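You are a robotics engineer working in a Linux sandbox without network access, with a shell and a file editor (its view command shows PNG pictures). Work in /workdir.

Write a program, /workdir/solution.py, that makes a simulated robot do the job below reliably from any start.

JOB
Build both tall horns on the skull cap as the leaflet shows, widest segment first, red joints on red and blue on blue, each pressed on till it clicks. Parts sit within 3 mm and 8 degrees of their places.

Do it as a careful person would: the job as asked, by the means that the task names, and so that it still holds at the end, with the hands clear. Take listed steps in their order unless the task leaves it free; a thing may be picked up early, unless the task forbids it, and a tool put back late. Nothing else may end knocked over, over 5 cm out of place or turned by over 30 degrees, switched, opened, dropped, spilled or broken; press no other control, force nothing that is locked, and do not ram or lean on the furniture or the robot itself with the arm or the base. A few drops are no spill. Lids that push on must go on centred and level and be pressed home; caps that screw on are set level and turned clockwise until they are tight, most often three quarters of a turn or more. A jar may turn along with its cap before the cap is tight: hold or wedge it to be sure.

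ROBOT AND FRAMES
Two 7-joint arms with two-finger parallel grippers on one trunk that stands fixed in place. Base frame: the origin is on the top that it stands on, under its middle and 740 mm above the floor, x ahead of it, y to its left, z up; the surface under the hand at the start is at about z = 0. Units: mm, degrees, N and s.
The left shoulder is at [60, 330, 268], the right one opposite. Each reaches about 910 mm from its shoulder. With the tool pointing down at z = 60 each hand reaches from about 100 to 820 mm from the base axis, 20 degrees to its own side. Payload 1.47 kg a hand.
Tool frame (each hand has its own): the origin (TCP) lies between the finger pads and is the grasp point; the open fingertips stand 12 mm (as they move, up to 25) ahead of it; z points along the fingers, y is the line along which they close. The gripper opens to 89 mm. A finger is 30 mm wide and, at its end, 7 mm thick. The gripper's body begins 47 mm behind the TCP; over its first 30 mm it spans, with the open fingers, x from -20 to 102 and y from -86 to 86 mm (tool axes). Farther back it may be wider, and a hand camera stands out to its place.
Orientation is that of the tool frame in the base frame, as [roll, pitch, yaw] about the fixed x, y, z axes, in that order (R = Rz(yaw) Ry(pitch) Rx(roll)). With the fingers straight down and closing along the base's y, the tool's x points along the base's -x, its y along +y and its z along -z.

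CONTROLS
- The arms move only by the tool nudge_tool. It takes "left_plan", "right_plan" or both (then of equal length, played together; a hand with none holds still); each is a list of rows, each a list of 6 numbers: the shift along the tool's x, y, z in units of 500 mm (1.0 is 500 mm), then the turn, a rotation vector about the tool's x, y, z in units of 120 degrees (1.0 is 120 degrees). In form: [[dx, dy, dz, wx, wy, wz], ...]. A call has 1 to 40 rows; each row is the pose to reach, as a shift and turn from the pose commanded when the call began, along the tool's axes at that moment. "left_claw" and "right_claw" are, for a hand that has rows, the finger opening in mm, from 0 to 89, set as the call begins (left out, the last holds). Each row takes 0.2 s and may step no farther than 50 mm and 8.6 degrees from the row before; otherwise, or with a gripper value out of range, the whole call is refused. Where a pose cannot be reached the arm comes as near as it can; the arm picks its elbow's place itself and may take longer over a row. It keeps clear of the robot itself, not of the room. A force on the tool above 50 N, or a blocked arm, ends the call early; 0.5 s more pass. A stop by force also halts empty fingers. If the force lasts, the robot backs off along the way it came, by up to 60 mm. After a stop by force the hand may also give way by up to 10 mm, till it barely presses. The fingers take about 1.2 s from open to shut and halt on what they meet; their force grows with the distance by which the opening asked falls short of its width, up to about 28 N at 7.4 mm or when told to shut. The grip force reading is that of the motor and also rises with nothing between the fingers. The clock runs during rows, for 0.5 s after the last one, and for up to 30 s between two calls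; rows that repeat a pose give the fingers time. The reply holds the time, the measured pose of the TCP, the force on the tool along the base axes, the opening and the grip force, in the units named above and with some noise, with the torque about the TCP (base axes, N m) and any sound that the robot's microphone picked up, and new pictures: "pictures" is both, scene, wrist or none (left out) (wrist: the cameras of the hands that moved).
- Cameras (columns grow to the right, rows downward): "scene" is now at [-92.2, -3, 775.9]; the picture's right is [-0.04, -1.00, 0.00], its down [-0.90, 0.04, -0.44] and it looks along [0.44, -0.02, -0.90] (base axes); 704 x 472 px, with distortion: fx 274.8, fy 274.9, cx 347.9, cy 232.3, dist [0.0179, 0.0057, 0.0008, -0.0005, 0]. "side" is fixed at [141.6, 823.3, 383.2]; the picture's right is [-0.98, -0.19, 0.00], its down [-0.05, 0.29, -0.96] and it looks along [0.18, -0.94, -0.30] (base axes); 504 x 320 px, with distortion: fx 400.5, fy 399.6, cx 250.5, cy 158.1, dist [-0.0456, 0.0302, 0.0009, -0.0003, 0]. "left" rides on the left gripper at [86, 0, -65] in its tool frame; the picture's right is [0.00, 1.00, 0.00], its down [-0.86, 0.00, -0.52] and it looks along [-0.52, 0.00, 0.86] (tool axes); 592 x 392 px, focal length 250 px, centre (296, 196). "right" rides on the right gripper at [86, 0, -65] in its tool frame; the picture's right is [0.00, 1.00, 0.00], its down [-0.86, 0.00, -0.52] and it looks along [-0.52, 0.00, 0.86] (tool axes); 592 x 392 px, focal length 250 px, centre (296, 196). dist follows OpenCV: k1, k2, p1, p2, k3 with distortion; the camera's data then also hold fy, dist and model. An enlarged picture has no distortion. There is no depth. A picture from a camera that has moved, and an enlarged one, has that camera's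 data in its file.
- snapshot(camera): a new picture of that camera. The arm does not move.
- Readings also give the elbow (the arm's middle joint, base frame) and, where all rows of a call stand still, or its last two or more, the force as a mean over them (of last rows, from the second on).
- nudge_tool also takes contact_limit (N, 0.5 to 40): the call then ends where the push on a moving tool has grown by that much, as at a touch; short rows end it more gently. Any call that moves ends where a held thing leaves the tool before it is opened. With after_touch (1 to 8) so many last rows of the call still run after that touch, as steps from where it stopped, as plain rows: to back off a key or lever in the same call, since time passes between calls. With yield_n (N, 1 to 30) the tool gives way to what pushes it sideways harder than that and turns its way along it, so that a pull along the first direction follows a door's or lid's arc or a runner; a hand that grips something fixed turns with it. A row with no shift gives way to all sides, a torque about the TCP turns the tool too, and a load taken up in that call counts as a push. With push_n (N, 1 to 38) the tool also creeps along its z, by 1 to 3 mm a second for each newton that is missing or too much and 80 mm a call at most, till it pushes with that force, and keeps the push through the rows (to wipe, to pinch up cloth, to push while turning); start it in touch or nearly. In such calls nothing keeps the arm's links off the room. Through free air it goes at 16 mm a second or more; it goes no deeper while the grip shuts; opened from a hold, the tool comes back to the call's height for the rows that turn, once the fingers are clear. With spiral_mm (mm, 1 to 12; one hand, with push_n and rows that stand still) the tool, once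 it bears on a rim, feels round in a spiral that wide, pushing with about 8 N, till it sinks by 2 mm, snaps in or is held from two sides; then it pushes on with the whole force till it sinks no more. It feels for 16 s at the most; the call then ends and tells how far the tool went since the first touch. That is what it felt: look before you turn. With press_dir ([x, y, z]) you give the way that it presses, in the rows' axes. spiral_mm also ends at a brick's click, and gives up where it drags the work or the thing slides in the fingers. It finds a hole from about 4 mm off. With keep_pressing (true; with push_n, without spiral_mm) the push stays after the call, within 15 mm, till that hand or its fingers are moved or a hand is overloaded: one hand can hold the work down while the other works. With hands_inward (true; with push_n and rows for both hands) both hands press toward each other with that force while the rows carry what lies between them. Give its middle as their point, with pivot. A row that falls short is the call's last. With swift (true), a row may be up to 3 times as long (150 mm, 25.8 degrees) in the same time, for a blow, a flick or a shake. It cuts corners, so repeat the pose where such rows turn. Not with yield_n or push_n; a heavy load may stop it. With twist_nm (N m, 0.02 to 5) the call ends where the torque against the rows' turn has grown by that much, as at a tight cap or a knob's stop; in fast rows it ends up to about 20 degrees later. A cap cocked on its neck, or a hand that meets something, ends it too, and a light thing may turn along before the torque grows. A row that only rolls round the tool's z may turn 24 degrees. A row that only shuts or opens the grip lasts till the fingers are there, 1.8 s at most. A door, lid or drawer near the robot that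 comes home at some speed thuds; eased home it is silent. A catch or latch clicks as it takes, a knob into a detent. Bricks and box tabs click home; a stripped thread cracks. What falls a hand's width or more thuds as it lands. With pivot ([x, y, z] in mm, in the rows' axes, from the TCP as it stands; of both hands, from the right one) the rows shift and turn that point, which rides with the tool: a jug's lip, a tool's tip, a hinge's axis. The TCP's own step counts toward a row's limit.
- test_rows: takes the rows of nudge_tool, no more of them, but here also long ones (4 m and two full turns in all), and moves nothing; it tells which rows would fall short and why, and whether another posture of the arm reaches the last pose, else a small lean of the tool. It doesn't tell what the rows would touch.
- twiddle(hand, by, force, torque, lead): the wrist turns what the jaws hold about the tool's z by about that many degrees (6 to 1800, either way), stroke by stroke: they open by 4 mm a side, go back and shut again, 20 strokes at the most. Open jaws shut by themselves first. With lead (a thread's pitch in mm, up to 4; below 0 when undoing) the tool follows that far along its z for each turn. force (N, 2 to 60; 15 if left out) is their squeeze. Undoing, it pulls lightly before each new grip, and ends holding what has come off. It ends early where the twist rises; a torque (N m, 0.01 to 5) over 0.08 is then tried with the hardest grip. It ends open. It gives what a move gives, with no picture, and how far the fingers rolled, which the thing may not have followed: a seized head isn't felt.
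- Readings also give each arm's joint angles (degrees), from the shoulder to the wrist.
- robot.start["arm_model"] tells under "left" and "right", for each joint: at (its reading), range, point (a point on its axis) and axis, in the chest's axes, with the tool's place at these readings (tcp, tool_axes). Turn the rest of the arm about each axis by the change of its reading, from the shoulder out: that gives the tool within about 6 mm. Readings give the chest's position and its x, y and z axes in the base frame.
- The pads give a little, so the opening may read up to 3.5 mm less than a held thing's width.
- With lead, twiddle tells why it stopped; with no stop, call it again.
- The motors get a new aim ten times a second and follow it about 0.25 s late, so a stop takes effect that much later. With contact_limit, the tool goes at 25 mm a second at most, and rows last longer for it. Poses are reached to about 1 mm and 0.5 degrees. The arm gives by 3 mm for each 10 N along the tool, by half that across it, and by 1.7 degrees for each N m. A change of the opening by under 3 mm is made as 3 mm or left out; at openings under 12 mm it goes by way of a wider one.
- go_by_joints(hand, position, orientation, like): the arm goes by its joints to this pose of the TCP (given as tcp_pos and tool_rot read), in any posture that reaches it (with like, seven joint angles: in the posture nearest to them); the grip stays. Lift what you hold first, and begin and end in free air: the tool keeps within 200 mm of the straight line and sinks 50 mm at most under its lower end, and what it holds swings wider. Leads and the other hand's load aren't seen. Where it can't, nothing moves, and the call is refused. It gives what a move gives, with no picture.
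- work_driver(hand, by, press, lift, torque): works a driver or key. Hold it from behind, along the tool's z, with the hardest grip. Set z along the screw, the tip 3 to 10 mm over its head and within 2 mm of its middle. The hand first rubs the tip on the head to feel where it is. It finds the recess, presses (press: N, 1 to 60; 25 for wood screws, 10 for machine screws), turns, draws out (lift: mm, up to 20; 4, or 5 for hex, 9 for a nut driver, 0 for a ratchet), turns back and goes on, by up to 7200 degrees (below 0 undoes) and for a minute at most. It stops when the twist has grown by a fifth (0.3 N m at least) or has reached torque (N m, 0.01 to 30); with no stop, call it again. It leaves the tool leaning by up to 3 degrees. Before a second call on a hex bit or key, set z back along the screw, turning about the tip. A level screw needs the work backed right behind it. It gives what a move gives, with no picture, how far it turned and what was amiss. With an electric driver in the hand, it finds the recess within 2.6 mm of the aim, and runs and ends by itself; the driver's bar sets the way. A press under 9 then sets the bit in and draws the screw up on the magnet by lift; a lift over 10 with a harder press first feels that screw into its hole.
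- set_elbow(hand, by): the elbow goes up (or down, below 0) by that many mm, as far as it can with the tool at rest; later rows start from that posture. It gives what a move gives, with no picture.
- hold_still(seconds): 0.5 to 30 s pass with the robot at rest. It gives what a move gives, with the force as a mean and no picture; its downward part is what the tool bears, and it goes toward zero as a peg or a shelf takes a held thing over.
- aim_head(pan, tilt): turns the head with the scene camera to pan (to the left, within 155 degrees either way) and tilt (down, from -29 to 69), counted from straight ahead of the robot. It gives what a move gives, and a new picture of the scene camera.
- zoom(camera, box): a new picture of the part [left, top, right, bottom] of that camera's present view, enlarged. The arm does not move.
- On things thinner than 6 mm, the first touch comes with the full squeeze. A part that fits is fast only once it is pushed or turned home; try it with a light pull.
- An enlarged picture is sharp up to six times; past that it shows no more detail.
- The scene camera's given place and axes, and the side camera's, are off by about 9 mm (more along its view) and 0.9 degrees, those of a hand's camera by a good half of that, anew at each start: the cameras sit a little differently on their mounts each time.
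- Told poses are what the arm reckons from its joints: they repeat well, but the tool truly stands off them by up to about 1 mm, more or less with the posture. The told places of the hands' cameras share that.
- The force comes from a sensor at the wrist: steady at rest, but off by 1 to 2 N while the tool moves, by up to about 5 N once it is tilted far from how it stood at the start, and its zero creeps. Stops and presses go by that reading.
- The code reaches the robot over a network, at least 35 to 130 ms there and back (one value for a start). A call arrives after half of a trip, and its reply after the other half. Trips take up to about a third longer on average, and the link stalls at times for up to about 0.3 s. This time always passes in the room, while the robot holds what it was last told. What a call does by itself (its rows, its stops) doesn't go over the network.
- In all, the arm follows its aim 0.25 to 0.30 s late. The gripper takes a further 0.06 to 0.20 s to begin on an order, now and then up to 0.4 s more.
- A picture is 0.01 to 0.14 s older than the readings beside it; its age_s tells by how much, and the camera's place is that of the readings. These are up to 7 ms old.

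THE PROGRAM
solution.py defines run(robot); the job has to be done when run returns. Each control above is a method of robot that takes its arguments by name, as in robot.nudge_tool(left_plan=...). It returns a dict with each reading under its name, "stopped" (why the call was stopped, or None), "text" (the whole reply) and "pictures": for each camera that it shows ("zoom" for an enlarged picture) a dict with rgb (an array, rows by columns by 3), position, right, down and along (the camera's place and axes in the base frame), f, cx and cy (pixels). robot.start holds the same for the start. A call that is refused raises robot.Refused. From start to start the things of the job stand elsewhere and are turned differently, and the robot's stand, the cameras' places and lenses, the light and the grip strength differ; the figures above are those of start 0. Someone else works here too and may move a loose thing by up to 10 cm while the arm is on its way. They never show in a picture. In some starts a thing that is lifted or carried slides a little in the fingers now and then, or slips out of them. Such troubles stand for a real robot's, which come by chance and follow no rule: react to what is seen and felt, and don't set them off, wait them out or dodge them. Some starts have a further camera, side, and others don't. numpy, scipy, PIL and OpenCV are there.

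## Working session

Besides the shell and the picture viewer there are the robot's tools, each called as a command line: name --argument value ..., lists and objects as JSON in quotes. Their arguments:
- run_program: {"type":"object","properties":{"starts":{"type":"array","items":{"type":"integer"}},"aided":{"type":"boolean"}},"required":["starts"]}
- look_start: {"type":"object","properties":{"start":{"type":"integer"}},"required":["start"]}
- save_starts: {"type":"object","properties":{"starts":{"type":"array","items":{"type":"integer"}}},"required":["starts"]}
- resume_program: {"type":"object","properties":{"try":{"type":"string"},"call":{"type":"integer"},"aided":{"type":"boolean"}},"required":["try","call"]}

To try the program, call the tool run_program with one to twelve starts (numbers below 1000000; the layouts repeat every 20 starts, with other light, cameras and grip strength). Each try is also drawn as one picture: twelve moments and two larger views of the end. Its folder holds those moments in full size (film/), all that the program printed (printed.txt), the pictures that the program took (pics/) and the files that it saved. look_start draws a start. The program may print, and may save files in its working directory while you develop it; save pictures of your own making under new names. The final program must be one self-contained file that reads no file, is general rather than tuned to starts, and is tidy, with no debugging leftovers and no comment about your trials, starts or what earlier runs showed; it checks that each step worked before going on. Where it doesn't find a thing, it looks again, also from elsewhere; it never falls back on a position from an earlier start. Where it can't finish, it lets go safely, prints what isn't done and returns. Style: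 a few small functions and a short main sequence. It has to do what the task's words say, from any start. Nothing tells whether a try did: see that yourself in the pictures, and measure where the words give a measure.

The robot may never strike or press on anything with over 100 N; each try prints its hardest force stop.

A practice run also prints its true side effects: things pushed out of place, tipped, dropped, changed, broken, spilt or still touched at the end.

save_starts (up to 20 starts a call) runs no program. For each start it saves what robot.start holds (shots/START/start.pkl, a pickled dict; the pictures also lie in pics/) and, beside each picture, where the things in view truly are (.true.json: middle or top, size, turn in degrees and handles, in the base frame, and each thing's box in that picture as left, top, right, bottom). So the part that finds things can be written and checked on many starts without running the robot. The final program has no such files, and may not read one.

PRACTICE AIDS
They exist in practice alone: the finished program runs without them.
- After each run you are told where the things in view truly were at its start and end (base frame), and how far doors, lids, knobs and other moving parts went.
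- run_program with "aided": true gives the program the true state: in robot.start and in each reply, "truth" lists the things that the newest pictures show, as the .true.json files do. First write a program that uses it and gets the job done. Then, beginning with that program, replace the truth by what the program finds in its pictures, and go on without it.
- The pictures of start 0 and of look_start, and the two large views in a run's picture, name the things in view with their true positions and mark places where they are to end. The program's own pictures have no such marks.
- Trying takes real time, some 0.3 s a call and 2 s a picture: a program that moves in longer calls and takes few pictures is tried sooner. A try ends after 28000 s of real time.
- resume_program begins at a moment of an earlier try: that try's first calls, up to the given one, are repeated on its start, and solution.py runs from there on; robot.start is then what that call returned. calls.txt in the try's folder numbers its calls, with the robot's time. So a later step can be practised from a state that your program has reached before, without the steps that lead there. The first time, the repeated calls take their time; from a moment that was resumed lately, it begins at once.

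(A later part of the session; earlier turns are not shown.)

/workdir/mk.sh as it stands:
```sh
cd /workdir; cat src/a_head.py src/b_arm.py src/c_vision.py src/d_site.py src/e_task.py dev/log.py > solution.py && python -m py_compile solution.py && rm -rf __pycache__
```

```bash
cd /workdir && sh mk.sh && wc -l solution.py src/* dev/log.py && cat src/a_head* src/b_arm*
```

```text
  1342 solution.py
   101 src/a_head.py
   320 src/b_arm.py
   213 src/c_vision.py
   327 src/d_site.py
   328 src/e_task.py
    53 dev/log.py
  2684 total
"""Builds both tall horns on the skull cap, level by level.

The head camera finds the parts roughly; a hand camera then measures each part, its place in the
fingers and the peg it goes on by fitting the part's outline. Poses are 4 x 4 matrices; mm, degrees, N.
"""
from collections import Counter, namedtuple
from contextlib import suppress
from itertools import product, starmap

import cv2
import numpy as np
from numpy.lib.stride_tricks import sliding_window_view
from numpy.linalg import inv, norm
from scipy.optimize import least_squares
from scipy.signal import argrelmin
from scipy.spatial.transform import Rotation

RED, OCHRE, BLUE = -1, 0, 1     # red and blue are also the signs by which the horns are mirrored
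TINTS = {RED: (1, -1.5, 0.5), OCHRE: (0, 1, -1), BLUE: (-0.5, -0.5, 1)}      # weights of log R, G, B
NAMES = {RED: "red", BLUE: "blue"}
TIP = 6                     # the level above the six segments
RISE = 27.0                 # height of a segment's body
JOINT_HEIGHT = 46.0         # of the cap's joints over the board
JOINT_SPACING = 92.0
CHAMFER = 1.25              # of a peg's top
FINGERTIPS = 24.0           # ahead of the TCP
UP = np.array([0.0, 0.0, 1.0])


class Trouble(Exception):
    """A step did not work out."""


class NoRoom(Trouble):
    """The hand cannot get there."""


# ---------------------------------------------------------------- geometry

def frame(shift=(0, 0, 0), turn=(0, 0, 0)):
    pose = np.eye(4)
    pose[:3, :3] = Rotation.from_rotvec(turn, degrees=True).as_matrix()
    pose[:3, 3] = shift
    return pose


def upright(point, yaw):
    return frame(point, (0, 0, yaw))


def pointing_down(point, yaw, pitch=0, roll=0):
    """A tool pose; the hand's camera looks toward the yaw."""
    return upright(point, yaw) @ frame(turn=(0, 180 + pitch, 0)) @ frame(turn=(roll, 0, 0))


def raised(pose, height):
    return frame(height * UP) @ pose


def backed(tool, distance):
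    return tool @ frame(-distance * UP)


def place(pose):
    return pose[:3, 3]


def turn_of(pose):
    return Rotation.from_matrix(pose[:3, :3]).as_rotvec(degrees=True)


def yaw_of(pose):
    return np.degrees(np.arctan2(pose[1, 0], pose[0, 0]))


def tilt_of(pose):
    """How far a thing is tilted, and toward which azimuth of its own."""
    x, y, z = pose[2, :3]
    return np.degrees(np.arctan2([np.hypot(x, y), -y], [z, -x]))


def apart(pose, other):
    return norm(place(pose) - place(other))


def carry(pose, points):
    return points @ pose[:3, :3].T + place(pose)


def unit(v):
    return v / norm(v, axis=-1, keepdims=True)


def swapped(matrices):
    return np.swapaxes(matrices, -1, -2)


def distances(a, b):
    return np.sqrt(np.abs((a * a).sum(-1)[..., None] + (b * b).sum(-1)[..., None, :] - 2 * a @ swapped(b)))


# ---------------------------------------------------------------- the arms and the room

UPPER_ARM, FOREARM, WRIST = np.array([[52.5, 0, 293], [-77.5, 0, 342.5], [-76, 0, 246.8]])
FLANGE = np.diag([-1.0, -1.0, 1.0])
LOWEST = np.array([-125, -65, -125, 15, -75, 15, -168])         # the wrist is never flipped
HIGHEST = np.array([125, 100, 125, 176, 75, 118, 168])
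LONGEST_STEP = np.array([25, 25, 25, 25, 30, 30, 45])
PARKS = np.array([(0, -30, 0, 110, 0, 100, -90), (-6, -42, 10, 105, 0, 117, -90), (100, 10, -104, 88, 10, 95, -90)], float)
# Balls that enclose an arm: link, origin (shoulder, elbow, wrist), x, y (inboard), z, radius.
ARM_BALLS = [
    (0, 0, 0, 0, -230, 88), (0, 0, 0, 0, -160, 52), (0, 0, 0, 0, -80, 54), (0, 0, 0, 0, 0, 58), (0, 0, 0, -30, -20, 60),
    (1, 0, 0, 75, 0, 58), (1, 0, 0, 75, 70, 56), (1, 0, 0, 65, 130, 56), (1, 0, 0, 0, 150, 52),
    (2, 0, 0, 0, 210, 52), (2, 1, -20, 0, -30, 54), (2, 1, 0, 0, 0, 54),
    (3, 1, 0, -72, 0, 54), (3, 1, -40, -72, 45, 52), (3, 1, -75, -65, 95, 52), (3, 1, -77, 0, 130, 48), (3, 1, -77, 0, 200, 46),
    (4, 2, 0, 0, -85, 48), (4, 2, 0, -45, -70, 46), (4, 2, 0, -50, 0, 48), (4, 2, 0, 0, 0, 48),
    (5, 2, -76, 0, 0, 46), (5, 2, -76, 0, 60, 44), (5, 2, -76, 0, 115, 48)]
MOVING_BALLS, SHOULDER_BALLS, WRIST_BALLS = slice(4, None), slice(9), slice(17, None)


def hand_balls(opening):
    """Balls that enclose the gripper, its camera and its load: x, y, z, radius in the tool frame."""
    half = opening / 2
    tip = np.sqrt(55 ** 2 - (half - 9) ** 2) - 30
    finger = [(-8, 3, -6, 7), (8, 3, -6, 7), (0, 6, -22, 14), (0, 12, -42, 17), (0, 22, -68, 21)]
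    body = [(0, 0, -115, 44), (-35, 0, -115, 28), (0, 22, -75, 30), (0, -22, -75, 30),
            (86, 0, -65, 20), (55, 0, -88, 16), (0, 0, 6, 22)]
    return np.array(body + [(x, side * (half + y), tip + z, r) for side in (1, -1) for x, y, z, r in finger])


def about(axis, angles):
    angles = np.asarray(angles)
    i, j = (axis + 1) % 3, (axis + 2) % 3
    turns = np.zeros(angles.shape + (3, 3))
    turns[..., axis, axis] = 1
    turns[..., i, i] = turns[..., j, j] = np.cos(angles)
    turns[..., j, i], turns[..., i, j] = np.sin(angles), -np.sin(angles)
    return turns


def triad(a, b):
    normal = unit(np.cross(a, b))
    return np.stack([a, normal, np.cross(a, normal)], -1)


class Arm:
    """Kinematics of one arm; the left one mirrors the right one."""

    def __init__(self, side):
        self.inboard = 1 if side == "right" else -1
        self.shoulder = np.array([60, -330.0 * self.inboard, 268])
        self.signs = np.resize([self.inboard, 1], 7)

    def forward(self, q):
        """The links' turns, the shoulder, elbow and wrist, and the tool's place and turn."""
        links = [np.eye(3)]
        for i, angle in enumerate(np.moveaxis(np.radians(q * self.signs), -1, 0)):
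            links.append(links[-1] @ about(1 if i % 2 else 2, angle))
        elbow = self.shoulder + links[3] @ UPPER_ARM
        wrist = elbow + links[4] @ FOREARM
        return links[1:], (self.shoulder, elbow, wrist), wrist + links[6] @ WRIST, links[7] @ FLANGE

    def balls(self, q, opening):
        links, origins, point, turn = self.forward(q)
        hand = hand_balls(opening)
        centres = np.stack([origins[o] + links[k] @ [x, y * self.inboard, z] for k, o, x, y, z, _ in ARM_BALLS], -2)
        centres = np.concatenate([centres, point[..., None, :] + hand[:, :3] @ swapped(turn)], -2)
        return centres, np.r_[[ball[5] for ball in ARM_BALLS], hand[:, 3]]

    @np.errstate(invalid="ignore")
    def postures(self, pose):
        """Joint angles that reach the pose, for a sweep of the last joint."""
        q7 = np.radians(np.arange(LOWEST[6], HIGHEST[6], 3))
        link6 = pose[:3, :3] @ FLANGE @ about(2, -q7)
        reach = place(pose) - link6 @ WRIST - self.shoulder
        a, b = norm(UPPER_ARM), norm(FOREARM)
        q4 = (np.arccos(((reach ** 2).sum(1) - a * a - b * b) / (2 * a * b))
              + np.arcsin(UPPER_ARM[0] / a) - np.arcsin(FOREARM[0] / b))
        bend, reach, axis6 = about(1, q4), unit(reach), link6[:, :, 1]
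        span = unit(UPPER_ARM + bend @ FOREARM)
        across = np.cross(axis6, reach)
        share = ((span * bend[:, :, 2]).sum(1) / norm(across, axis=1))[:, None]
        found = []
        for wrist in (1, -1):
            axis5 = unit(np.cross(across, axis6)) * share + wrist * unit(across) * np.sqrt(1 - share ** 2)
            link3 = triad(reach, axis5) @ swapped(triad(span, bend[:, :, 2]))
            rest = swapped(link3 @ bend) @ link6
            q5, q6 = np.arctan2(-rest[:, 0, 1], rest[:, 1, 1]), np.arctan2(-rest[:, 2, 0], rest[:, 2, 2])
            for s in (1, -1):
                found.append(np.c_[np.arctan2(s * link3[:, 1, 2], s * link3[:, 0, 2]), s * np.arccos(link3[:, 2, 2]),
                                   np.arctan2(s * link3[:, 2, 1], -s * link3[:, 2, 0]), q4, q5, q6, q7])
        q = np.degrees(np.concatenate(found)) * self.signs
        return q[((q >= LOWEST) & (q <= HIGHEST)).all(1)]


def gap(balls, others):
    return (distances(balls[0], others[0]) - balls[1][:, None] - others[1]).min((-1, -2))


class Room:
    """The space the arms keep to: between the walls, under the shelf, before the leaning leaflet and off
    the things, which are upright cylinders (x, y, radius, top)."""

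    def __init__(self):
        self.right, self.left, self.far = -465.0, 465.0, 420.0
        self.things = {"unseen": (520, 0, 380, 150), "unseen left": (330, 420, 200, 150), "unseen right": (330, -420, 200, 150)}

    def widen(self, y, margin):
        self.right, self.left = min(self.right, np.min(y - margin)), max(self.left, np.max(y + margin))

    def near(self, point, reach=28):
        """The names of the things that stand at a point."""
        return [name for name, thing in self.things.items() if norm(thing[:2] - point[:2]) < reach]

    def space_at(self, point):
        return min(norm(thing[:2] - point[:2]) - thing[2] for name, thing in self.things.items() if name != "part")

    def make_do(self):
        """Gives up some of the margin round the loose parts, which a finger may brush without harm."""
        self.things.update({name: np.subtract(thing, (0, 0, 10, 10)) for name, thing in self.things.items() if name[0] == "loose"})

    def clearance(self, balls, other_arm, ignore=(), slack=-10):
        centres, r = balls
        x, y, z = np.moveaxis(centres, -1, 0)
        walls = np.minimum(y - self.right, self.left - y) + 12
        leaflet = np.maximum((self.far + z / 2 - x) / 1.12, np.minimum(z - 275, self.far + 225 - x)) + 8
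        head_post = np.hypot(y, x + 0.14 * z) - 55
        table = z + np.repeat([np.inf, -8, 16], [6, len(ARM_BALLS) - 6, len(r) - len(ARM_BALLS)])
        shelf = 820 - z - 0.3 * np.maximum(x - 300, 0)
        free = np.min([walls, leaflet, head_post, table, shelf], 0)
        things = np.array([thing for name, thing in self.things.items() if name not in ignore])
        if len(things):
            beside = np.maximum(distances(centres[..., :2], things[:, :2]) - things[:, 2], 0)
            free = np.minimum(free, np.hypot(beside, np.maximum(z[..., None] - things[:, 3], 0)).min(-1) + slack)
        own = gap(*[(centres[..., part, :], r[part]) for part in (WRIST_BALLS, SHOULDER_BALLS)]) + 10
        return np.min([(free - r)[..., MOVING_BALLS].min(-1), own, gap(balls, other_arm) - 28], 0)


def awkwardness(q, clearance):
    return 30 * np.exp((26 - clearance.clip(-20, 40)) / 6) + np.abs(q[:, 4])


class Hand:
    """One arm with its gripper and camera."""

    def __init__(self, robot, side, room):
        self.robot, self.side, self.room, self.arm = robot, side, room, Arm(side)
        self.other = None
        self.reply = robot.start
        self.mount = frame((86, 0, -65), (0, -31.2, 0)) @ frame(turn=(0, 0, 90))
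        self.random = np.random.default_rng(0)
        self.grip = None            # the held part's pose in the tool frame
        self.snapped = self.popped = False
        centres, r = self.balls()
        room.widen(centres[:, 1], r - 25)

    def read(self, name):
        return np.array(self.reply[f"{self.side}_{name}"], float)

    @property
    def pose(self):
        return frame(self.read("tcp_pos"), Rotation.from_euler("xyz", self.read("tool_rot"), degrees=True).as_rotvec(degrees=True))

    def balls(self, q=None):
        return self.arm.balls(self.read("joint angles") if q is None else q, self.read("width").clip(40, 89))

    def heed(self, reply):
        """Takes in the reply to a move; tells whether the move ran to its end."""
        self.reply = reply
        self.snapped |= "snap" in reply["text"]
        self.popped |= "pop" in reply["text"]
        if self.grip is not None and ("left the tool" in reply["text"] or self.read("width") < 5):
            self.grip = None
            raise Trouble("it slipped out of the fingers")
        return not reply["stopped"]

    def nudge(self, change, claw=None, step=40, rest=1, **options):
        """Moves straight by a change of pose, given in the tool frame; tells whether it ran to its end."""
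        count = int(np.ceil(max(norm(place(change)) / step, norm(turn_of(change)) / 6, 1)))
        shares = np.minimum(np.arange(1, count + rest + 1) / count, 1)
        options[self.side + "_plan"] = np.outer(shares, np.r_[place(change) / 500, turn_of(change) / 120]).tolist()
        if claw is not None:
            options[self.side + "_claw"] = float(min(claw, 89))
        return self.heed(self.robot.nudge_tool(**options))

    def shift(self, by, **options):
        return self.nudge(frame(self.pose[:3, :3].T @ by), **options)

    def go(self, pose, **options):
        """Moves straight to a pose; tells whether it got there."""
        done = self.nudge(inv(self.pose) @ pose, **options)
        return done and apart(self.pose, pose) < 3

    def open_to(self, width):
        if abs(self.read("width") - width) > 2:
            self.nudge(np.eye(4), claw=width, rest=4)

    def touch(self, pose, force):
        """Moves gently toward a pose; tells whether it met something on the way."""
        return not self.nudge(inv(self.pose) @ pose, step=2, contact_limit=force)

    def press(self, lowest, most, rest_force, stroke=3, yielding=True):
        """Presses down, in one stroke and then in small steps, till it snaps, sinks to a pose or bears the given force.

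        The steps give way to what pushes sideways, or else keep right over that pose.
        """
        aim, step = place(self.pose), -stroke * UP
        for _ in range(32):
            aim = aim + step if self.shift(step, step=norm(step) / 1.9, rest=2) else place(self.pose)
            force, rest = self.read("wrist_force") - rest_force, place(lowest) - place(self.pose)
            if self.snapped or norm(force) > most or rest[2] > 0:
                break
            step = np.r_[(0.2 * force if yielding else rest)[:2], -np.clip(0.3 * (most + 2 - force[2]), 0.8, 3 if force[2] < 5 else 1.8)]
        self.shift(place(self.pose) - aim, step=4)

    def stations(self, poses, opening, other_arm):
        """Postures at the first pose, and the least clearance on going on straight to what stands at the last."""
        ignore = self.room.near(carry(poses[-1], FINGERTIPS * UP))
        first = q = self.arm.postures(poses[0])
        if not len(first):
            return first, np.zeros(0)
        clearance = self.room.clearance(self.arm.balls(q, opening), other_arm)
        for pose in poses[1:]:
            options = self.arm.postures(pose)
            if not len(options):
                return options, np.zeros(0)
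            before, q = q, options[distances(q, options).argmin(1)]
            clearance = np.minimum(clearance, self.room.clearance(self.arm.balls(q, opening), other_arm, ignore, 10))
            clearance[np.abs(q - before).max(1) > 45] = -99
        return first, clearance

    def rate(self, chains, wanted):
        """Cost and least clearance of joint moves along chains of postures; a tight start only has to be left."""
        start, end = chains[:, :-1], chains[:, 1:]
        length = norm((end - start) * [1, 1, 1, 1, 0.7, 0.7, 0.4], axis=-1)
        share = np.linspace(0, 1, int(np.clip(length.max() / 6, 8, 24)))[:, None, None, None]
        q = start + (end - start) * share
        clearance = self.room.clearance(self.balls(q), self.other.balls())
        covered = np.cumsum(length, 1) - length * (1 - share[..., 0])
        clearance += np.maximum(wanted - clearance[0, 0, 0] - 0.3 * covered, 0)
        tool = self.arm.forward(q)[2]
        z, astray = tool[..., 2], norm(tool - tool[0] - (tool[-1] - tool[0]) * share, axis=-1)
        lowest = np.maximum(z[[0, -1]].min(0) - 55, np.minimum(z[0, :, :1], z[-1, :, -1:]).clip(max=110) - 35)
        clearance = np.min([clearance, 165 - astray, z - lowest], 0)
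        least, tight = clearance.min((0, 2)), (np.maximum(22 - clearance, 0) ** 2).mean(0)
        return (length * (0.5 + tight / 30)).sum(1) + 10 * np.maximum(wanted - least, 0) ** 1.5, least

    def plan(self, goals, costs, fewest):
        """A clear chain of postures to one of the goals, with as few stops as will do."""
        here = self.read("joint angles")
        wanted = np.clip(self.room.clearance(self.balls(goals), self.other.balls()).max() - 2, 4, 16)
        best = np.inf, None, None
        for stops in range(fewest, 4):
            goal = self.random.integers(len(goals), size=150) if stops else np.arange(len(goals))
            chains = here + (goals[goal, None] - here) * np.linspace(0, 1, stops + 2)[:, None]
            kept = 0
            for spread in (30, 25, 20, 14, 10, 7, 4) if stops else (0,):
                inner = chains[kept:, 1:-1]
                inner += self.random.normal(0, spread, inner.shape) * (self.random.random(inner.shape) < 0.7)
                inner[:] = inner.clip(LOWEST + 6, HIGHEST - 6)
                cost, least = self.rate(chains, wanted)
                cost += costs[goal] + 40 * stops
                order = np.argsort(cost)[:8]
                if cost[order[0]] < best[0]:
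                    best = cost[order[0]], chains[order[0], 1:], least[order[0]]
                order, kept = np.resize(order, 64), 8
                chains, goal = chains[order], goal[order]
            if best[2] >= wanted:
                break
        return best[1] if best[2] >= wanted - 8 else None

    def reach(self, goals, costs):
        for fewest in (0, 0, 1, 2, 2):
            chain = self.plan(goals, costs, fewest)
            if chain is not None and all(self.take_posture(q) for stop in chain for q in self.steps_to(stop)):
                return
        raise NoRoom(f"the {self.side} arm finds no clear way")

    def steps_to(self, q):
        """Postures on the straight way to another, close together, as the arm strays from it in a long move."""
        here = self.read("joint angles")
        return np.linspace(here, q, int((np.abs(q - here) / LONGEST_STEP).max()) + 2)[1:]

    def take_posture(self, q):
        _, _, point, turn = self.arm.forward(q)
        try:
            reply = self.robot.go_by_joints(
                hand=self.side, position=point.tolist(), like=q.tolist(),
                orientation=Rotation.from_matrix(turn).as_euler("xyz", degrees=True).tolist())
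        except self.robot.Refused:
            return False
        return self.heed(reply) and np.abs(self.balls()[0] - self.balls(q)[0]).max() < 35

    def travel(self, poses, opening):
        """Goes to the first pose in a posture from which the others can be reached in a straight line."""
        q, clearance = self.stations(poses, opening, self.other.balls())
        if clearance.max(initial=0) < 3:
            raise NoRoom(f"the {self.side} hand has no room there")
        costs = awkwardness(q, clearance)
        order = np.argsort(costs + 0.2 * np.abs(q - self.read("joint angles")).max(1))[:16]
        self.reach(q[order], costs[order])
        self.go(poses[0], rest=3)

    def look(self, point, half, tool=None):
        """An enlarged picture of a point's surroundings."""
        camera = (self.pose if tool is None else tool) @ self.mount
        x, y, z = carry(inv(camera), point)
        corners = np.array([x - 1.5 * half, y - half, x + 1.5 * half, y + half]) * 250 / z + [296, 196, 296, 196]
        box = corners.clip([0, 0, 60, 40], [532, 352, 592, 392]).astype(int).tolist()
        return Picture(self.robot.zoom(camera=self.side, box=box)["pictures"]["zoom"], camera)

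    def park(self, which=0):
        """Goes to a resting posture; where the other arm bars the way, that one goes first."""
        if np.abs(self.read("joint angles") - PARKS[which]).max() > 10:
            try:
                self.reach(PARKS[[which]], np.zeros(1))
            except NoRoom:
                self.other.reach(PARKS[[0]], np.zeros(1))
                self.reach(PARKS[[which]], np.zeros(1))
```

```bash
cd /workdir && cat src/c_vision*
```

```text
# ---------------------------------------------------------------- the parts and their pictures

AROUND = about(2, np.radians(np.arange(0, 360, 5)))[:, :, 0]
Patch = namedtuple("Patch", "middle radius sharpness round")


class Shape:
    """The slice of a horn between two levels, with the joint on top; without height, that joint alone.

    Its origin is the middle of its foot, and x points to the flat that keys its joints.
    """

    def __init__(self, colour, low, high):
        z = np.linspace(low * RISE, high * RISE, 60 * (high - low) + 1)
        t = z / (8 * RISE)
        spine = np.c_[58 * t - 7.38 * np.sin(2 * np.pi * t), colour * 46 * t * t, z]
        smooth = 1.25 + 23.8 * (1 - t) ** 0.7
        ribs = np.abs(np.sin(np.pi * z / 9)) ** 0.73 * np.interp(z, [90, 170, 195, 205], [0.072, 0.08, 0.045, -0.08])
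        self.colour, self.level, self.pointed = colour, low, high == 8
        self.spine, self.radii = spine - spine[0], smooth * (1 + ribs)
        self.top, self.face, self.peg = self.spine[-1], min(smooth[-1], 24.1), 0.42 * smooth[-1]
        self.flat, self.peg_height = 0.61 * self.peg, 9 if high < 4 else 8
        self.skin = self.spine[:, None] + self.radii[:, None, None] * AROUND
        self.middle = np.average(self.spine, 0, self.radii ** 2)

    def at(self, height):
        return np.array([np.interp(height, self.spine[:, 2], values) for values in self.spine.T])

    def holds(self, points, peg=True):
        z, local = points[..., 2], points - self.top
        x, y, r = (np.interp(z, self.spine[:, 2], values) for values in (*self.spine.T[:2], self.radii))
        body = (z > 0.12) & (z < self.top[2] - 0.12) & (np.hypot(points[..., 0] - x, points[..., 1] - y) < r - 0.12)
        below_top = self.peg_height - local[..., 2]
        return body | (peg and not self.pointed) & (local[..., 2] > 0) & (below_top > 0.12) & (local[..., 0] < self.flat - 0.12) & (
            norm(local[..., :2], axis=-1) < self.peg - 0.12 - np.maximum(CHAMFER - below_top, 0))

    def outline(self, eye):
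        """Points and tangents of the body's outline."""
        height = self.spine[:, 2]
        slope = np.gradient(self.radii, height)[:, None] + np.gradient(self.spine, height, axis=0) @ AROUND.T
        normal = AROUND - slope[..., None] * UP
        grid = np.dstack([self.skin, normal, ((eye - self.skin) * normal).sum(-1)])
        found = []
        for a, b in ((grid[:-1], grid[1:]), (grid[::2], np.roll(grid[::2], 1, 1))):
            a, b = (side[a[..., 6] * b[..., 6] < 0] for side in (a, b))
            graze = a + (b - a) * a[:, 6:] / (a[:, 6:] - b[:, 6:])
            found.append(np.c_[graze[:, :3], np.cross(graze[:, 3:6], eye - graze[:, :3])])
        found = np.concatenate(found)
        foot, band = (np.c_[self.skin[i], np.cross(UP, AROUND)] for i in (0, 5))      # the joint's colour ends at the band
        return np.r_[foot[(grid[0, :, 6] > 0) | (eye[2] < 0)], band[(grid[5, :, 6] > 0) & self.pointed],
                     found[~self.hides(found[:, :3], unit(found[:, :3] - eye))]]

    def rims(self):
        """Points and tangents of the joint's edges."""
        circle = np.c_[AROUND, np.cross(UP, AROUND)]
        found = [circle * np.repeat([self.face, 1], 3)]
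        for radius, z in ((self.peg, 0), (self.peg, self.peg_height - CHAMFER), (self.peg - CHAMFER, self.peg_height)):
            arc = circle[::2] * np.repeat([radius, 1], 3) + [0, 0, z, 0, 0, 0]
            found.append(arc[arc[:, 0] < self.flat])
            if z in (0, self.peg_height):
                half = 0.85 * np.sqrt(max(radius ** 2 - self.flat ** 2, 0))
                found.append([(self.flat, y, z, 0, 1, 0) for y in np.linspace(-half, half, int(10 * half) + 1)])
        return np.concatenate(found) + np.r_[self.top, 0, 0, 0]

    def tipped(self, tilt, toward):
        """Its pose on a floor at z = 0, with its middle over the origin, when tilted toward an azimuth of its own."""
        pose = upright((0, 0, 0), toward) @ frame(turn=(0, tilt, 0)) @ upright((0, 0, 0), -toward)
        points = np.r_[self.skin[::4].reshape(-1, 3), self.skin[-1] if self.pointed else self.rims()[:, :3]]
        pose[:3, 3] = np.r_[-carry(pose, self.middle)[:2], -carry(pose, points)[:, 2].min()]
        return pose

    def toppled(self):
        """The poses in which it can lie."""
        for toward in range(0, 360, 30):
            poses = [self.tipped(tilt, toward) for tilt in range(60, 186, 3)]
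            heights = [carry(pose, self.middle)[2] for pose in poses]
            yield from (poses[i] for i in argrelmin(np.array(heights))[0])

    def hides(self, points, directions):
        return self.holds(points[:, None] + directions[:, None] * np.arange(0.6, 50, 0.9)[:, None]).any(1)

    def edges(self, eye):
        """The edge points seen from the eye, and for each the direction across its edge."""
        found = np.concatenate(([self.outline(eye)] if self.top[2] else []) + ([] if self.pointed else [self.rims()]))
        sight = unit(eye - found[:, :3])
        seen = ~self.hides(found[:, :3], sight)
        return found[seen, :3], unit(np.cross(found[:, 3:], sight))[seen]


def contrast_of(change, colour):
    """How much a change of colour stands out; shading counts less than hue."""
    level = colour + 25
    shade = change.sum(2, keepdims=True) / level.sum(2, keepdims=True)
    return np.hypot(1.7 * shade[..., 0], 2.5 * norm(change - shade * level, axis=2) / level.mean(2))


class Picture:
    """An enlarged picture and the pose of its camera (x right, y down, z along the view)."""

    def __init__(self, data, camera):
        self.rgb = cv2.GaussianBlur(cv2.medianBlur(data["rgb"], 5).astype(np.float32), (0, 0), 0.8)
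        self.f, self.middle = data["f"], np.array([data["cx"], data["cy"]]) - 0.5
        self.camera, self.size = camera, np.array(self.rgb.shape[1::-1])

    def project(self, points):
        local = carry(inv(self.camera), points)
        return local[..., :2] / local[..., 2:] * self.f + self.middle

    def on_level(self, pixels, z):
        rays = np.c_[(pixels - self.middle) / self.f, np.ones(len(pixels))] @ self.camera[:3, :3].T
        return place(self.camera) + rays * (z - self.camera[2, 3]) / rays[:, 2:]

    def colours(self, points):
        u, v = np.moveaxis(self.project(points).astype(np.float32), -1, 0)
        return cv2.remap(self.rgb, u, v, cv2.INTER_LINEAR, borderMode=cv2.BORDER_REPLICATE)

    def edges_near(self, points, across, reach):
        """How far from each point, within reach, an edge lies, and how distinct it is (0 to 1)."""
        step = 0.6 * norm(points.mean(0) - place(self.camera)) / self.f
        count = int(max(reach / step, 3)) + 3
        offsets = step * np.arange(-count, count + 1)
        profile = self.colours(points[:, None] + across[:, None] * offsets[:, None])
        contrast = contrast_of(profile[:, 4:] - profile[:, :-4], profile[:, 2:-2])
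        inner, before, after = contrast[:, 1:-1], contrast[:, :-2], contrast[:, 2:]
        peaks = np.where((inner > before) & (inner >= after), inner, 0)
        at = np.arange(len(points)), (peaks ** 0.75 * np.exp(-0.7 * np.linspace(-1, 1, 2 * count - 5) ** 2)).argmax(1)
        between = 0.5 * (after - before) / np.maximum(2 * inner - before - after, 1e-6)
        inside = (np.abs(2 * self.project(points) - self.size) < self.size - 10).all(1)
        return offsets[3:-3][at[1]] + step * between[at].clip(-1, 1), inside * peaks[at] ** 2 / (peaks[at] ** 2 + 0.06 ** 2)


def fit(shape, guess, pictures, spread, reaches=(3, 2, 1.2, 0.7, 0.5)):
    """The pose that lays the shape's edges on those of the pictures, and how well they then match (0 to 1).

    The spread tells how far the guess may be off, along and about each axis of the cameras' frame of reference.
    """
    axes = np.kron(np.eye(2), guess[:3, :3]) / np.c_[list(spread)]
    pose, stiffness = guess, axes.T @ axes
    for reach in reaches:
        rows = []
        for picture in pictures:
            points, across = shape.edges(carry(inv(pose), place(picture.camera)))
            found = picture.edges_near(carry(pose, points), across @ pose[:3, :3].T, reach)
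            rows.append(np.c_[across, np.radians(np.cross(points, across)), np.transpose(found)])
        slopes, offsets, strength = np.split(np.concatenate(rows), [6, 7], 1)
        drift, step = inv(guess) @ pose, np.zeros((6, 1))
        pull = stiffness @ np.r_[place(drift), turn_of(drift)][:, None]
        for width in (1, 0.5, 0.3, 0.3):
            weights = strength / (1 + ((offsets - slopes @ step) / (width * reach)) ** 2)
            step = np.linalg.solve(slopes.T @ (weights * slopes) + stiffness, slopes.T @ (weights * offsets) - pull)
        pose = pose @ frame(*step.reshape(2, 3))
    return pose, weights.mean()


def patches(picture, colour, z):
    """Each sharp, solid patch of a colour, taken to lie at height z."""
    pixel = norm(picture.on_level(picture.size[None] / 2, z) - place(picture.camera)) / picture.f
    tint = np.log(picture.rgb + 12) @ np.float32(TINTS[colour])
    if colour == OCHRE:
        tint = cv2.morphologyEx(tint, cv2.MORPH_TOPHAT, np.ones((int(32 / pixel),) * 2))
    slope = np.hypot(*np.gradient(tint))
    found = []
    for threshold in np.geomspace(0.08, 1.0, 16):
        for contour in cv2.findContours(np.uint8(tint > threshold), cv2.RETR_LIST, cv2.CHAIN_APPROX_NONE)[0]:
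            pixels = contour[:, 0]
            if len(pixels) < 20 / pixel or pixels.min() == 0 or (pixels == picture.size - 1).any():
                continue
            rim = np.float32(picture.on_level(pixels, z)[:, :2])
            area, x, y = (cv2.moments(rim)[key] for key in ("m00", "m10", "m01"))
            least = max(150 if colour == OCHRE else 40, 0.83 * cv2.contourArea(cv2.convexHull(rim)))
            if least < area < 2500 and tint[tuple(np.int32(pixels.mean(0))[::-1])] > threshold:
                radius, sharpness = np.sqrt(area / np.pi), np.percentile(slope[pixels[:, 1], pixels[:, 0]], 25)
                found.append(Patch(np.array([x / area, y / area, z]), radius + pixel / 2, sharpness,
                                   radius > max(7, 0.85 * cv2.minEnclosingCircle(rim)[1])))
    return found


def clear_patches(pictures, colour, z):
    """The patches that the pictures show; of those that overlap, the clearest."""
    found, kept = [patch for picture in pictures for patch in patches(picture, colour, z)], []
    for patch in sorted(found, key=lambda patch: -patch.sharpness * patch.radius):
        if patch.sharpness > 0.008 and all(norm(patch.middle - o.middle) > max(patch.radius, o.radius) for o in kept):
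            kept.append(patch)
    return kept


def edge_maps(picture, scale):
    """For each of eight directions, how near an edge across it lies to each pixel of the picture, scaled down."""
    small = cv2.resize(picture.rgb, None, fx=scale, fy=scale, interpolation=cv2.INTER_AREA)
    down, right = np.gradient(small, axis=(0, 1))
    contrast = np.array([contrast_of(2 * (right * np.cos(a) + down * np.sin(a)), small) for a in np.arange(8) * np.pi / 8])
    strength = np.float32(contrast ** 2 / (contrast ** 2 + 0.25 ** 2))
    return np.array([cv2.GaussianBlur(one, (0, 0), 1) for one in (strength - np.roll(strength, 4, 0)).clip(0)])


def recognise(shape, poses, picture, spread, reach=32):
    """The best fit of a shape that lies in one of the poses, shifted along the floor by up to reach."""
    pixel = apart(poses[0], picture.camera) / picture.f
    maps = np.pad(edge_maps(picture, pixel), ((0, 0), (2 * reach,) * 2, (2 * reach,) * 2))
    windows = sliding_window_view(maps, (2 * reach + 1,) * 2, (1, 2))
    guesses = []
    for pose in poses:
        points, across = shape.edges(carry(inv(pose), place(picture.camera)))
        pixels = picture.project(carry(pose, points))
        du, dv = (picture.project(carry(pose, points + across)) - pixels).T
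        u, v = np.int32((pixels + 0.5) * pixel + reach).clip(0, np.array(windows.shape[2:0:-1]) - 1).T
        scores = windows[np.int32(np.round(np.arctan2(dv, du) * 8 / np.pi)) % 8, v, u].mean(0)
        shift = (np.array(np.unravel_index(scores.argmax(), scores.shape)[::-1]) - reach) / pixel
        middle = carry(pose, shape.middle)
        guesses.append((scores.max(), frame(picture.on_level(picture.project(middle[None]) + shift, middle[2])[0] - middle) @ pose))
    guesses.sort(key=lambda guess: -guess[0])
    tries = [fit(shape, guess, [picture], spread, (3, 2, 1.2, 0.8)) for _, guess in guesses[:12]]
    return fit(shape, max(tries, key=lambda found: found[1])[0], [picture], spread, (1.2, 0.7, 0.5))
```

```bash
cd /workdir && cat src/d_site*
```

```text
# ---------------------------------------------------------------- finding things

# How far a pose may be off: that of a horn's joint, of a part that stands on a known level, and of any other.
ON_HORN, STANDING, LYING = (5, 5, 0.2, 0.3, 0.3, 2), (5, 5, 0.5, 0.3, 0.3, 15), (5, 5, 1.5, 8, 8, 15)
CLEAR_MATCH, GOOD_MATCH, POOR_MATCH = 0.47, 0.34, 0.2
HOVER = 80
# The tool's yaw, pitch and roll, and where the cap then lies in its camera's frame.
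CAP_VIEWS = [(90, 0, 0, 0, 0, 260), (90, 20, 0, 0, 0, 180), (180, 0, 0, 60, -30, 180), (180, 0, 0, -60, -30, 180),
             (180, 15, 20, 0, 0, 200), (180, 15, -20, 0, 0, 200), (-90, 0, 0, 0, 0, 180)]


def part_shape(colour, level):
    return Shape(colour, level, level + 1 if level < TIP else 8)


def on_cap(colour, level):
    """Where the foot of a part belongs, in the cap's frame."""
    return upright((0, -colour * JOINT_SPACING / 2, 0), -90 * colour) @ frame(Shape(colour, 0, level).top)


def between(red, blue):
    """The pose midway between two joints, with y toward the red one."""
    dx, dy, _ = red - blue
    return upright((red + blue) / 2, np.degrees(np.arctan2(-dx, dy)))


def turned(rests, point, floors, step=15):
    """Resting poses at a point on each floor, turned every way."""
    return [upright((*point[:2], z), yaw) @ rest for z in floors for rest in rests for yaw in range(0, 360, step)]


class Site:
    """What is known about the board: the cap, the horns built so far and the loose parts."""

    def __init__(self, robot):
        self.robot, self.room = robot, Room()
        right, left = self.hands = [Hand(robot, side, self.room) for side in ("right", "left")]
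        right.other, left.other = left, right
        data = robot.aim_head(pan=0, tilt=64)["pictures"]["scene"]
        camera = np.r_[np.transpose([data[key] for key in ("right", "down", "along", "position")]), [[0, 0, 0, 1]]]
        self.head, self.correction = Picture(data, camera), camera
        self.board, self.cap, self.centre, self.vacated = 10.0, None, None, None
        self.built, self.tried, self.taken_up = {RED: 0, BLUE: 0}, Counter(), set()

    def park(self):
        for hand in sorted(self.hands, key=lambda hand: -distances(hand.read("joint angles")[None], PARKS).min()):
            hand.park()

    def seat(self, colour, level):
        return self.cap @ on_cap(colour, level)

    def survey(self):
        """The head camera's pictures of the board, with the arms out of the way."""
        self.park()
        tiles = []
        for side in (1, -1):
            corners = self.head.project(np.array([(x, side * y, 30) for x in (80, 510) for y in (-50, 500)]))
            box = np.r_[corners.min(0), corners.max(0)].clip(0, np.tile(self.head.size, 2)).astype(int).tolist()
            tiles.append(Picture(self.robot.zoom(camera="scene", box=box)["pictures"]["zoom"], self.correction))
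        return tiles

    def loose_parts(self):
        """Surveys the loose parts' patches of colour and notes them as obstacles."""
        tiles, seen, z = self.survey(), {}, self.board + RISE
        horns = [place(self.seat(colour, level)) for colour, built in self.built.items() for level in range(built + 1 + (built > TIP))]
        eye = place(self.correction)
        taken = [eye + (point - eye) * (eye[2] - z) / (eye[2] - point[2]) for point in horns]
        for tint in (RED, BLUE, OCHRE):
            seen[tint] = [patch for patch in clear_patches(tiles, tint, z) if patch.sharpness > 0.04
                          and all(norm(patch.middle - point) > (25 if tint else 35) for point in taken)]
            taken += [patch.middle for patch in seen[tint] if patch.round]
        self.room.things = {("loose", *patch.middle): (*patch.middle[:2], patch.radius + 8, z + (9 if tint and patch.round else 27))
                            for tint in TINTS for patch in seen[tint]}
        self.note_horns()
        return seen

    def note_horns(self):
        for y in (-45, 0, 45):
            self.room.things["cap", y] = *carry(self.cap, np.array([0, y, 0]))[:2], 70, self.board + 23
        for colour, built in self.built.items():
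            self.room.things[colour, -1] = *place(self.seat(colour, 0))[:2], 30, self.cap[2, 3] + 9
            for level in range(built):
                shape = part_shape(colour, level)
                x, y, z = carry(self.seat(colour, level), shape.top / 2)
                self.room.things[colour, level] = x, y, shape.radii[0] + 8, z + shape.top[2] / 2 + 9

    def note_part(self, shape, pose):
        """Notes the part that is being worked on, in place of its patches."""
        for name in {name for point in carry(pose, shape.spine[::20]) for name in self.room.near(point, 20)}:
            del self.room.things[name]
        middle, skin = carry(pose, shape.top / 2), carry(pose, shape.skin)
        self.room.things["part"] = *middle[:2], norm(skin[..., :2] - middle[:2], axis=-1).max(), skin[..., 2].max() + 9
        self.note_horns()

    def free_spots(self, rest):
        """Poses for setting a part down on either side of the board, as far from the other things as may be."""
        spots = []
        for side in (1, -1):
            points = [carry(self.centre, np.array([x, side * y, 0])) for x in (50, 90, 10, -30) for y in (210, 260, 170, 310)]
            enough = np.clip(max(map(self.room.space_at, points)) - 10, 38, 55)
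            for point in [point for point in points if self.room.space_at(point) > enough][:3]:
                spots += turned([rest], point, [self.board], 30)
        return spots

    def assign(self, options, opening, hands=None):
        """Chooses a hand and one of the options, each a list of straight paths, and parks the other arm out of the way.

        A choice that has been made before for the same part gives way to the others.
        """
        best, choice, known = np.inf, None, {}
        for (option, paths), hand, park in product(options.items(), hands or self.hands, range(len(PARKS))):
            first = paths[0][0]
            cost = norm(place(first) - hand.arm.shoulder) / 3 + 500 * norm(first[:2, 2]) + 15 * park + 90 * self.tried[hand, option]
            for path in paths:
                key = hand, park, path[0].tobytes()
                if cost < best and key not in known:
                    q, clearance = hand.stations(path, opening, hand.other.balls(PARKS[park]))
                    known[key] = awkwardness(q, clearance).min(initial=np.inf, where=clearance > 6)
                cost += known.get(key, 0)
            if cost < best:
                best, choice = cost, (hand, option, park)
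        if not choice:
            raise NoRoom("no hand has room there")
        hand, option, park = choice
        self.tried[hand, option] += 1
        hand.other.park(park)
        return hand, option

    def view(self, point, half=50, height=HOVER):
        """A picture of a point from above, by whichever hand gets there best."""
        options = {(yaw, pitch): [[backed(pointing_down(point, yaw, pitch), height)]]
                   for pitch, yaw in product((0, 15, -20), range(0, 360, 45))}
        hand, option = self.assign(options, 89)
        hand.open_to(89)
        hand.travel(options[option][0], 89)
        return hand.look(point, half)

    def tops(self):
        """The places of the red and the blue horn's topmost joint, in the cap's frame."""
        return [place(on_cap(colour, min(level, TIP))) for colour, level in self.built.items()]

    def sight_joints(self, pictures):
        """Those joints as the pictures show them, while both are bare."""
        joints = self.tops()
        seen = [clear_patches(pictures, colour, self.board + JOINT_HEIGHT + joint[2]) for colour, joint in zip(self.built, joints)]
        sizes = [norm(np.subtract(*joints))] + [Shape(colour, level, level).face for colour, level in self.built.items()]
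        pairs = [(np.abs(np.subtract(sizes, (norm(red.middle - blue.middle), red.radius, blue.radius))).sum(), red, blue)
                 for red, blue in product(*seen) if red.round and blue.round]
        misfit, red, blue = min(pairs, key=lambda pair: pair[0], default=(np.inf, None, None))
        note("sighted", misfit)
        if misfit > 14:
            raise Trouble("the skull cap is not in sight")
        return red.middle, blue.middle

    def sight_cap(self):
        """The cap's pose by the head camera; with a tip on, the other horn's joint tells only how it has shifted."""
        pictures = self.survey()
        if max(self.built.values()) <= TIP:
            return between(*self.sight_joints(pictures)) @ inv(between(*self.tops()))
        joints = {colour: place(self.seat(colour, level)) for colour, level in self.built.items() if level <= TIP}
        shifts = [patch.middle - joint for colour, joint in joints.items() for patch in clear_patches(pictures, colour, joint[2])
                  if patch.round and norm(patch.middle - joint) < 120]
        return frame(min(shifts, key=norm, default=0 * UP)) @ self.cap

    def measure_joint(self, colour, picture):
        """The pose of a horn's bare joint."""
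        level = self.built[colour]
        seat = self.seat(colour, level)
        found, match = fit(Shape(colour, level, level), seat, [picture], ON_HORN, (5, 3, 2, 1.2, 0.7, 0.5))
        note("joint", place(inv(seat) @ found), turn_of(inv(seat) @ found), match)
        if match < GOOD_MATCH or apart(found, seat) > 8:
            raise Trouble("the joint is not where it was")
        return upright(place(found), yaw_of(found))

    def find_top(self, colour):
        """The place of a horn's topmost joint, by the part that lies on it or, if there is none, under it."""
        built = self.built[colour]
        level = max(built - 1, 0)
        shape, seat = part_shape(colour, level) if built else Shape(colour, 0, 0), self.seat(colour, level)
        picture = self.view(carry(seat, shape.top), 60)
        found, match = recognise(shape, [seat @ upright((0, 0, 0), yaw) for yaw in (-20, -10, 0, 10, 20)], picture, STANDING)
        note("top", place(inv(seat) @ found), turn_of(inv(seat) @ found), match)
        if match < GOOD_MATCH:
            raise Trouble("the horn is not where it was")
        return carry(found, shape.top * (not shape.pointed))

    def follow_cap(self):
        """Finds the cap anew by the tops of its horns, in case that it has been moved."""
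        known = self.cap
        with suppress(Trouble):
            self.cap = self.sight_cap()
            self.note_horns()
        try:
            self.cap = between(*map(self.find_top, self.built)) @ inv(between(*self.tops()))
            self.cap[2, 3] = known[2, 3]
        except Trouble:
            self.cap = known
        note("follow", place(inv(known) @ self.cap), yaw_of(inv(known) @ self.cap))
        self.note_horns()

    def inspect(self):
        """Looks the horns over; a tip that has popped off has to be built on again."""
        self.follow_cap()
        for colour, built in self.built.items():
            try:
                self.find_top(colour)
            except Trouble:
                if built <= TIP or not any(hand.popped for hand in self.hands):
                    raise
                self.built[colour] = TIP

    def missing(self):
        """The parts that are still to be built on, in the leaflet's order."""
        return [part_shape(colour, level) for level in range(TIP + 1) for colour in (RED, BLUE) if level >= self.built[colour]]

    def calibrate(self, hand):
        """Looks at the cap's joints from several sides to find both the cap and the place of the hand's camera."""
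        sights = []
        hand.other.park()
        hand.open_to(89)
        for yaw, pitch, roll, *middle in CAP_VIEWS:
            pose = pointing_down((0, 0, 0), yaw * hand.arm.inboard, pitch, roll)
            pose[:3, 3] = place(self.cap) - carry(pose @ hand.mount, np.array(middle))
            if hand.stations([pose], 89, hand.other.balls())[1].max(initial=0) < 10:
                continue
            hand.travel([pose], 89)
            for colour in (RED, BLUE):
                joint, seat = Shape(colour, 0, 0), self.seat(colour, 0)
                picture = hand.look(place(seat), 48)
                eye = place(picture.camera)
                for patch in sorted(clear_patches([picture], colour, seat[2, 3]), key=lambda patch: -patch.radius)[:1]:
                    seat[:3, 3] = eye + (patch.middle - eye) * joint.face / patch.radius
                    found, match = fit(joint, seat, [picture], (5, 5, 10, 0.3, 0.3, 5))
                    if match > GOOD_MATCH:
                        sights.append((hand.pose, colour, carry(inv(picture.camera), place(found))))

        def solved(x):
            return hand.mount @ frame(x[:3], x[3:6]), self.cap @ upright(x[6:9], x[9])

        def misses(x):
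            mount, cap = solved(x)
            offsets = [(carry(inv(tool @ mount) @ cap, place(on_cap(colour, 0))) - seen, unit(seen)) for tool, colour, seen in sights]
            return np.r_[np.ravel([offset - 0.7 * ray * (offset @ ray) for offset, ray in offsets]), x[:3] / 100, x[3:6] / 10]

        x = least_squares(misses, np.zeros(10), loss="soft_l1", f_scale=0.3).x
        agreed = (np.abs(misses(x)[:-6]).reshape(-1, 3).max(1) < 1).sum()
        note("calibrated", x, len(sights), agreed, np.abs(misses(x)).max())
        if agreed < max(9, len(sights) - 3):
            raise Trouble(f"the {hand.side} hand's views of the cap disagree")
        hand.mount, self.cap = solved(x)

    def correct_head(self, tolerance):
        """Sets the head camera's place right by the cap."""
        red, blue = self.sight_joints(self.survey())
        note("head off", place(between(red, blue)) - place(self.cap))
        if apart(between(red, blue), self.cap) > tolerance:
            raise Trouble("the skull cap has been moved")
        self.correction = self.cap @ inv(between(red, blue)) @ self.correction
        self.correction[:3, 3] += (JOINT_SPACING / norm(red - blue) - 1) * (place(self.correction) - place(self.cap))

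    def find_cap(self):
        """Finds the cap with the head camera, then with a hand's, and sets all three cameras' places right by it."""
        self.cap = between(*self.sight_joints(self.survey()))
        self.loose_parts()
        self.cap = between(*self.sight_joints([self.view(place(self.cap), 115, 170)]))
        self.correct_head(90)
        seen = self.loose_parts()
        points = np.array([patch.middle for patch in seen[RED] + seen[BLUE] if patch.round] + [place(self.cap)])
        self.room.widen(points[:, 1], 128)
        self.room.far = points[:, 0].max() + 52
        for hand in self.hands:
            self.calibrate(hand)
        self.board, self.centre = self.cap[2, 3] - JOINT_HEIGHT, self.cap
        self.correct_head(25)

    def sightings(self, shape):
        """Places where a part may be, the likeliest first: by the head camera, then by the hands' cameras."""
        def doubt(patch):
            if shape.pointed:
                return abs(patch.radius - 14) + 20 * (carry(inv(self.centre), patch.middle)[1] * shape.colour > 0)
            return abs(patch.radius - shape.face) if patch.round else 1.6

        def likeliest(found):
            return sorted([patch for patch in found if patch.middle[0] < self.room.far + 15
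                           and abs(carry(inv(self.centre), patch.middle)[1]) < 410], key=doubt)

        tints = (OCHRE, shape.colour) if shape.pointed else (shape.colour,)
        for count in (1, 3, 8):
            seen = self.loose_parts()
            yield from likeliest([patch for tint in tints for patch in seen[tint]])[:count]
        for x, y in product((-70, 90), (-160, -290, 160, 290)):
            point = carry(self.centre, np.array([x, y * shape.colour, RISE - JOINT_HEIGHT]))
            with suppress(Trouble):
                yield from likeliest(clear_patches([self.view(point, 110, 170)], tints[0], point[2]))[:1]

    def identify(self, shape, picture, point):
        """The pose of a part near a point, standing or toppled; None unless it matches better than the parts most like it."""
        standing, lying = [shape.tipped(0, 0)], list(shape.toppled())
        pose, match = None, 0
        for rests, floors, spread, trust in ((standing, [self.board], STANDING, 1), (standing, [0], STANDING, 0.8),
                                             (lying, [self.board, 0], LYING, 0.9)):
            found, score = recognise(shape, turned(rests, point, floors), picture, spread)
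            if trust * score >= match:
                pose, match = found, trust * score
        alike = [(-shape.colour, TIP)] if shape.pointed else [(shape.colour, level) for level in range(TIP) if abs(level - shape.level) == 1]
        rivals = [recognise(rival, turned([rival.tipped(0, 0)], carry(pose, shape.middle), [self.board]), picture, STANDING, 10)[1]
                  for rival in starmap(part_shape, alike)]
        note("locate", point, place(pose), yaw_of(pose), tilt_of(pose), match, np.array(rivals) * 100, truth=(shape, pose))
        return pose if match > max(GOOD_MATCH, *rivals) else None

    def locate(self, shape):
        """The pose of a loose part; one that has been taken up to its peg may have been left there."""
        if (shape.colour, shape.level) in self.taken_up:
            seat = self.seat(shape.colour, shape.level)
            guesses = [raised(seat, 4) @ frame(turn=(*tilt, 0)) for tilt in product((0, -16, 16), repeat=2)]
            pose, match = recognise(shape, guesses, self.view(carry(seat, shape.top)), LYING, 8)
            note("on peg?", place(inv(seat) @ pose), match)
            if match > CLEAR_MATCH:
                return pose
        for sighting in self.sightings(shape):
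            with suppress(Trouble):
                pose = self.identify(shape, self.view(sighting.middle), sighting.middle)
                if pose is not None:
                    return pose
        raise Trouble("it is not to be found")
```

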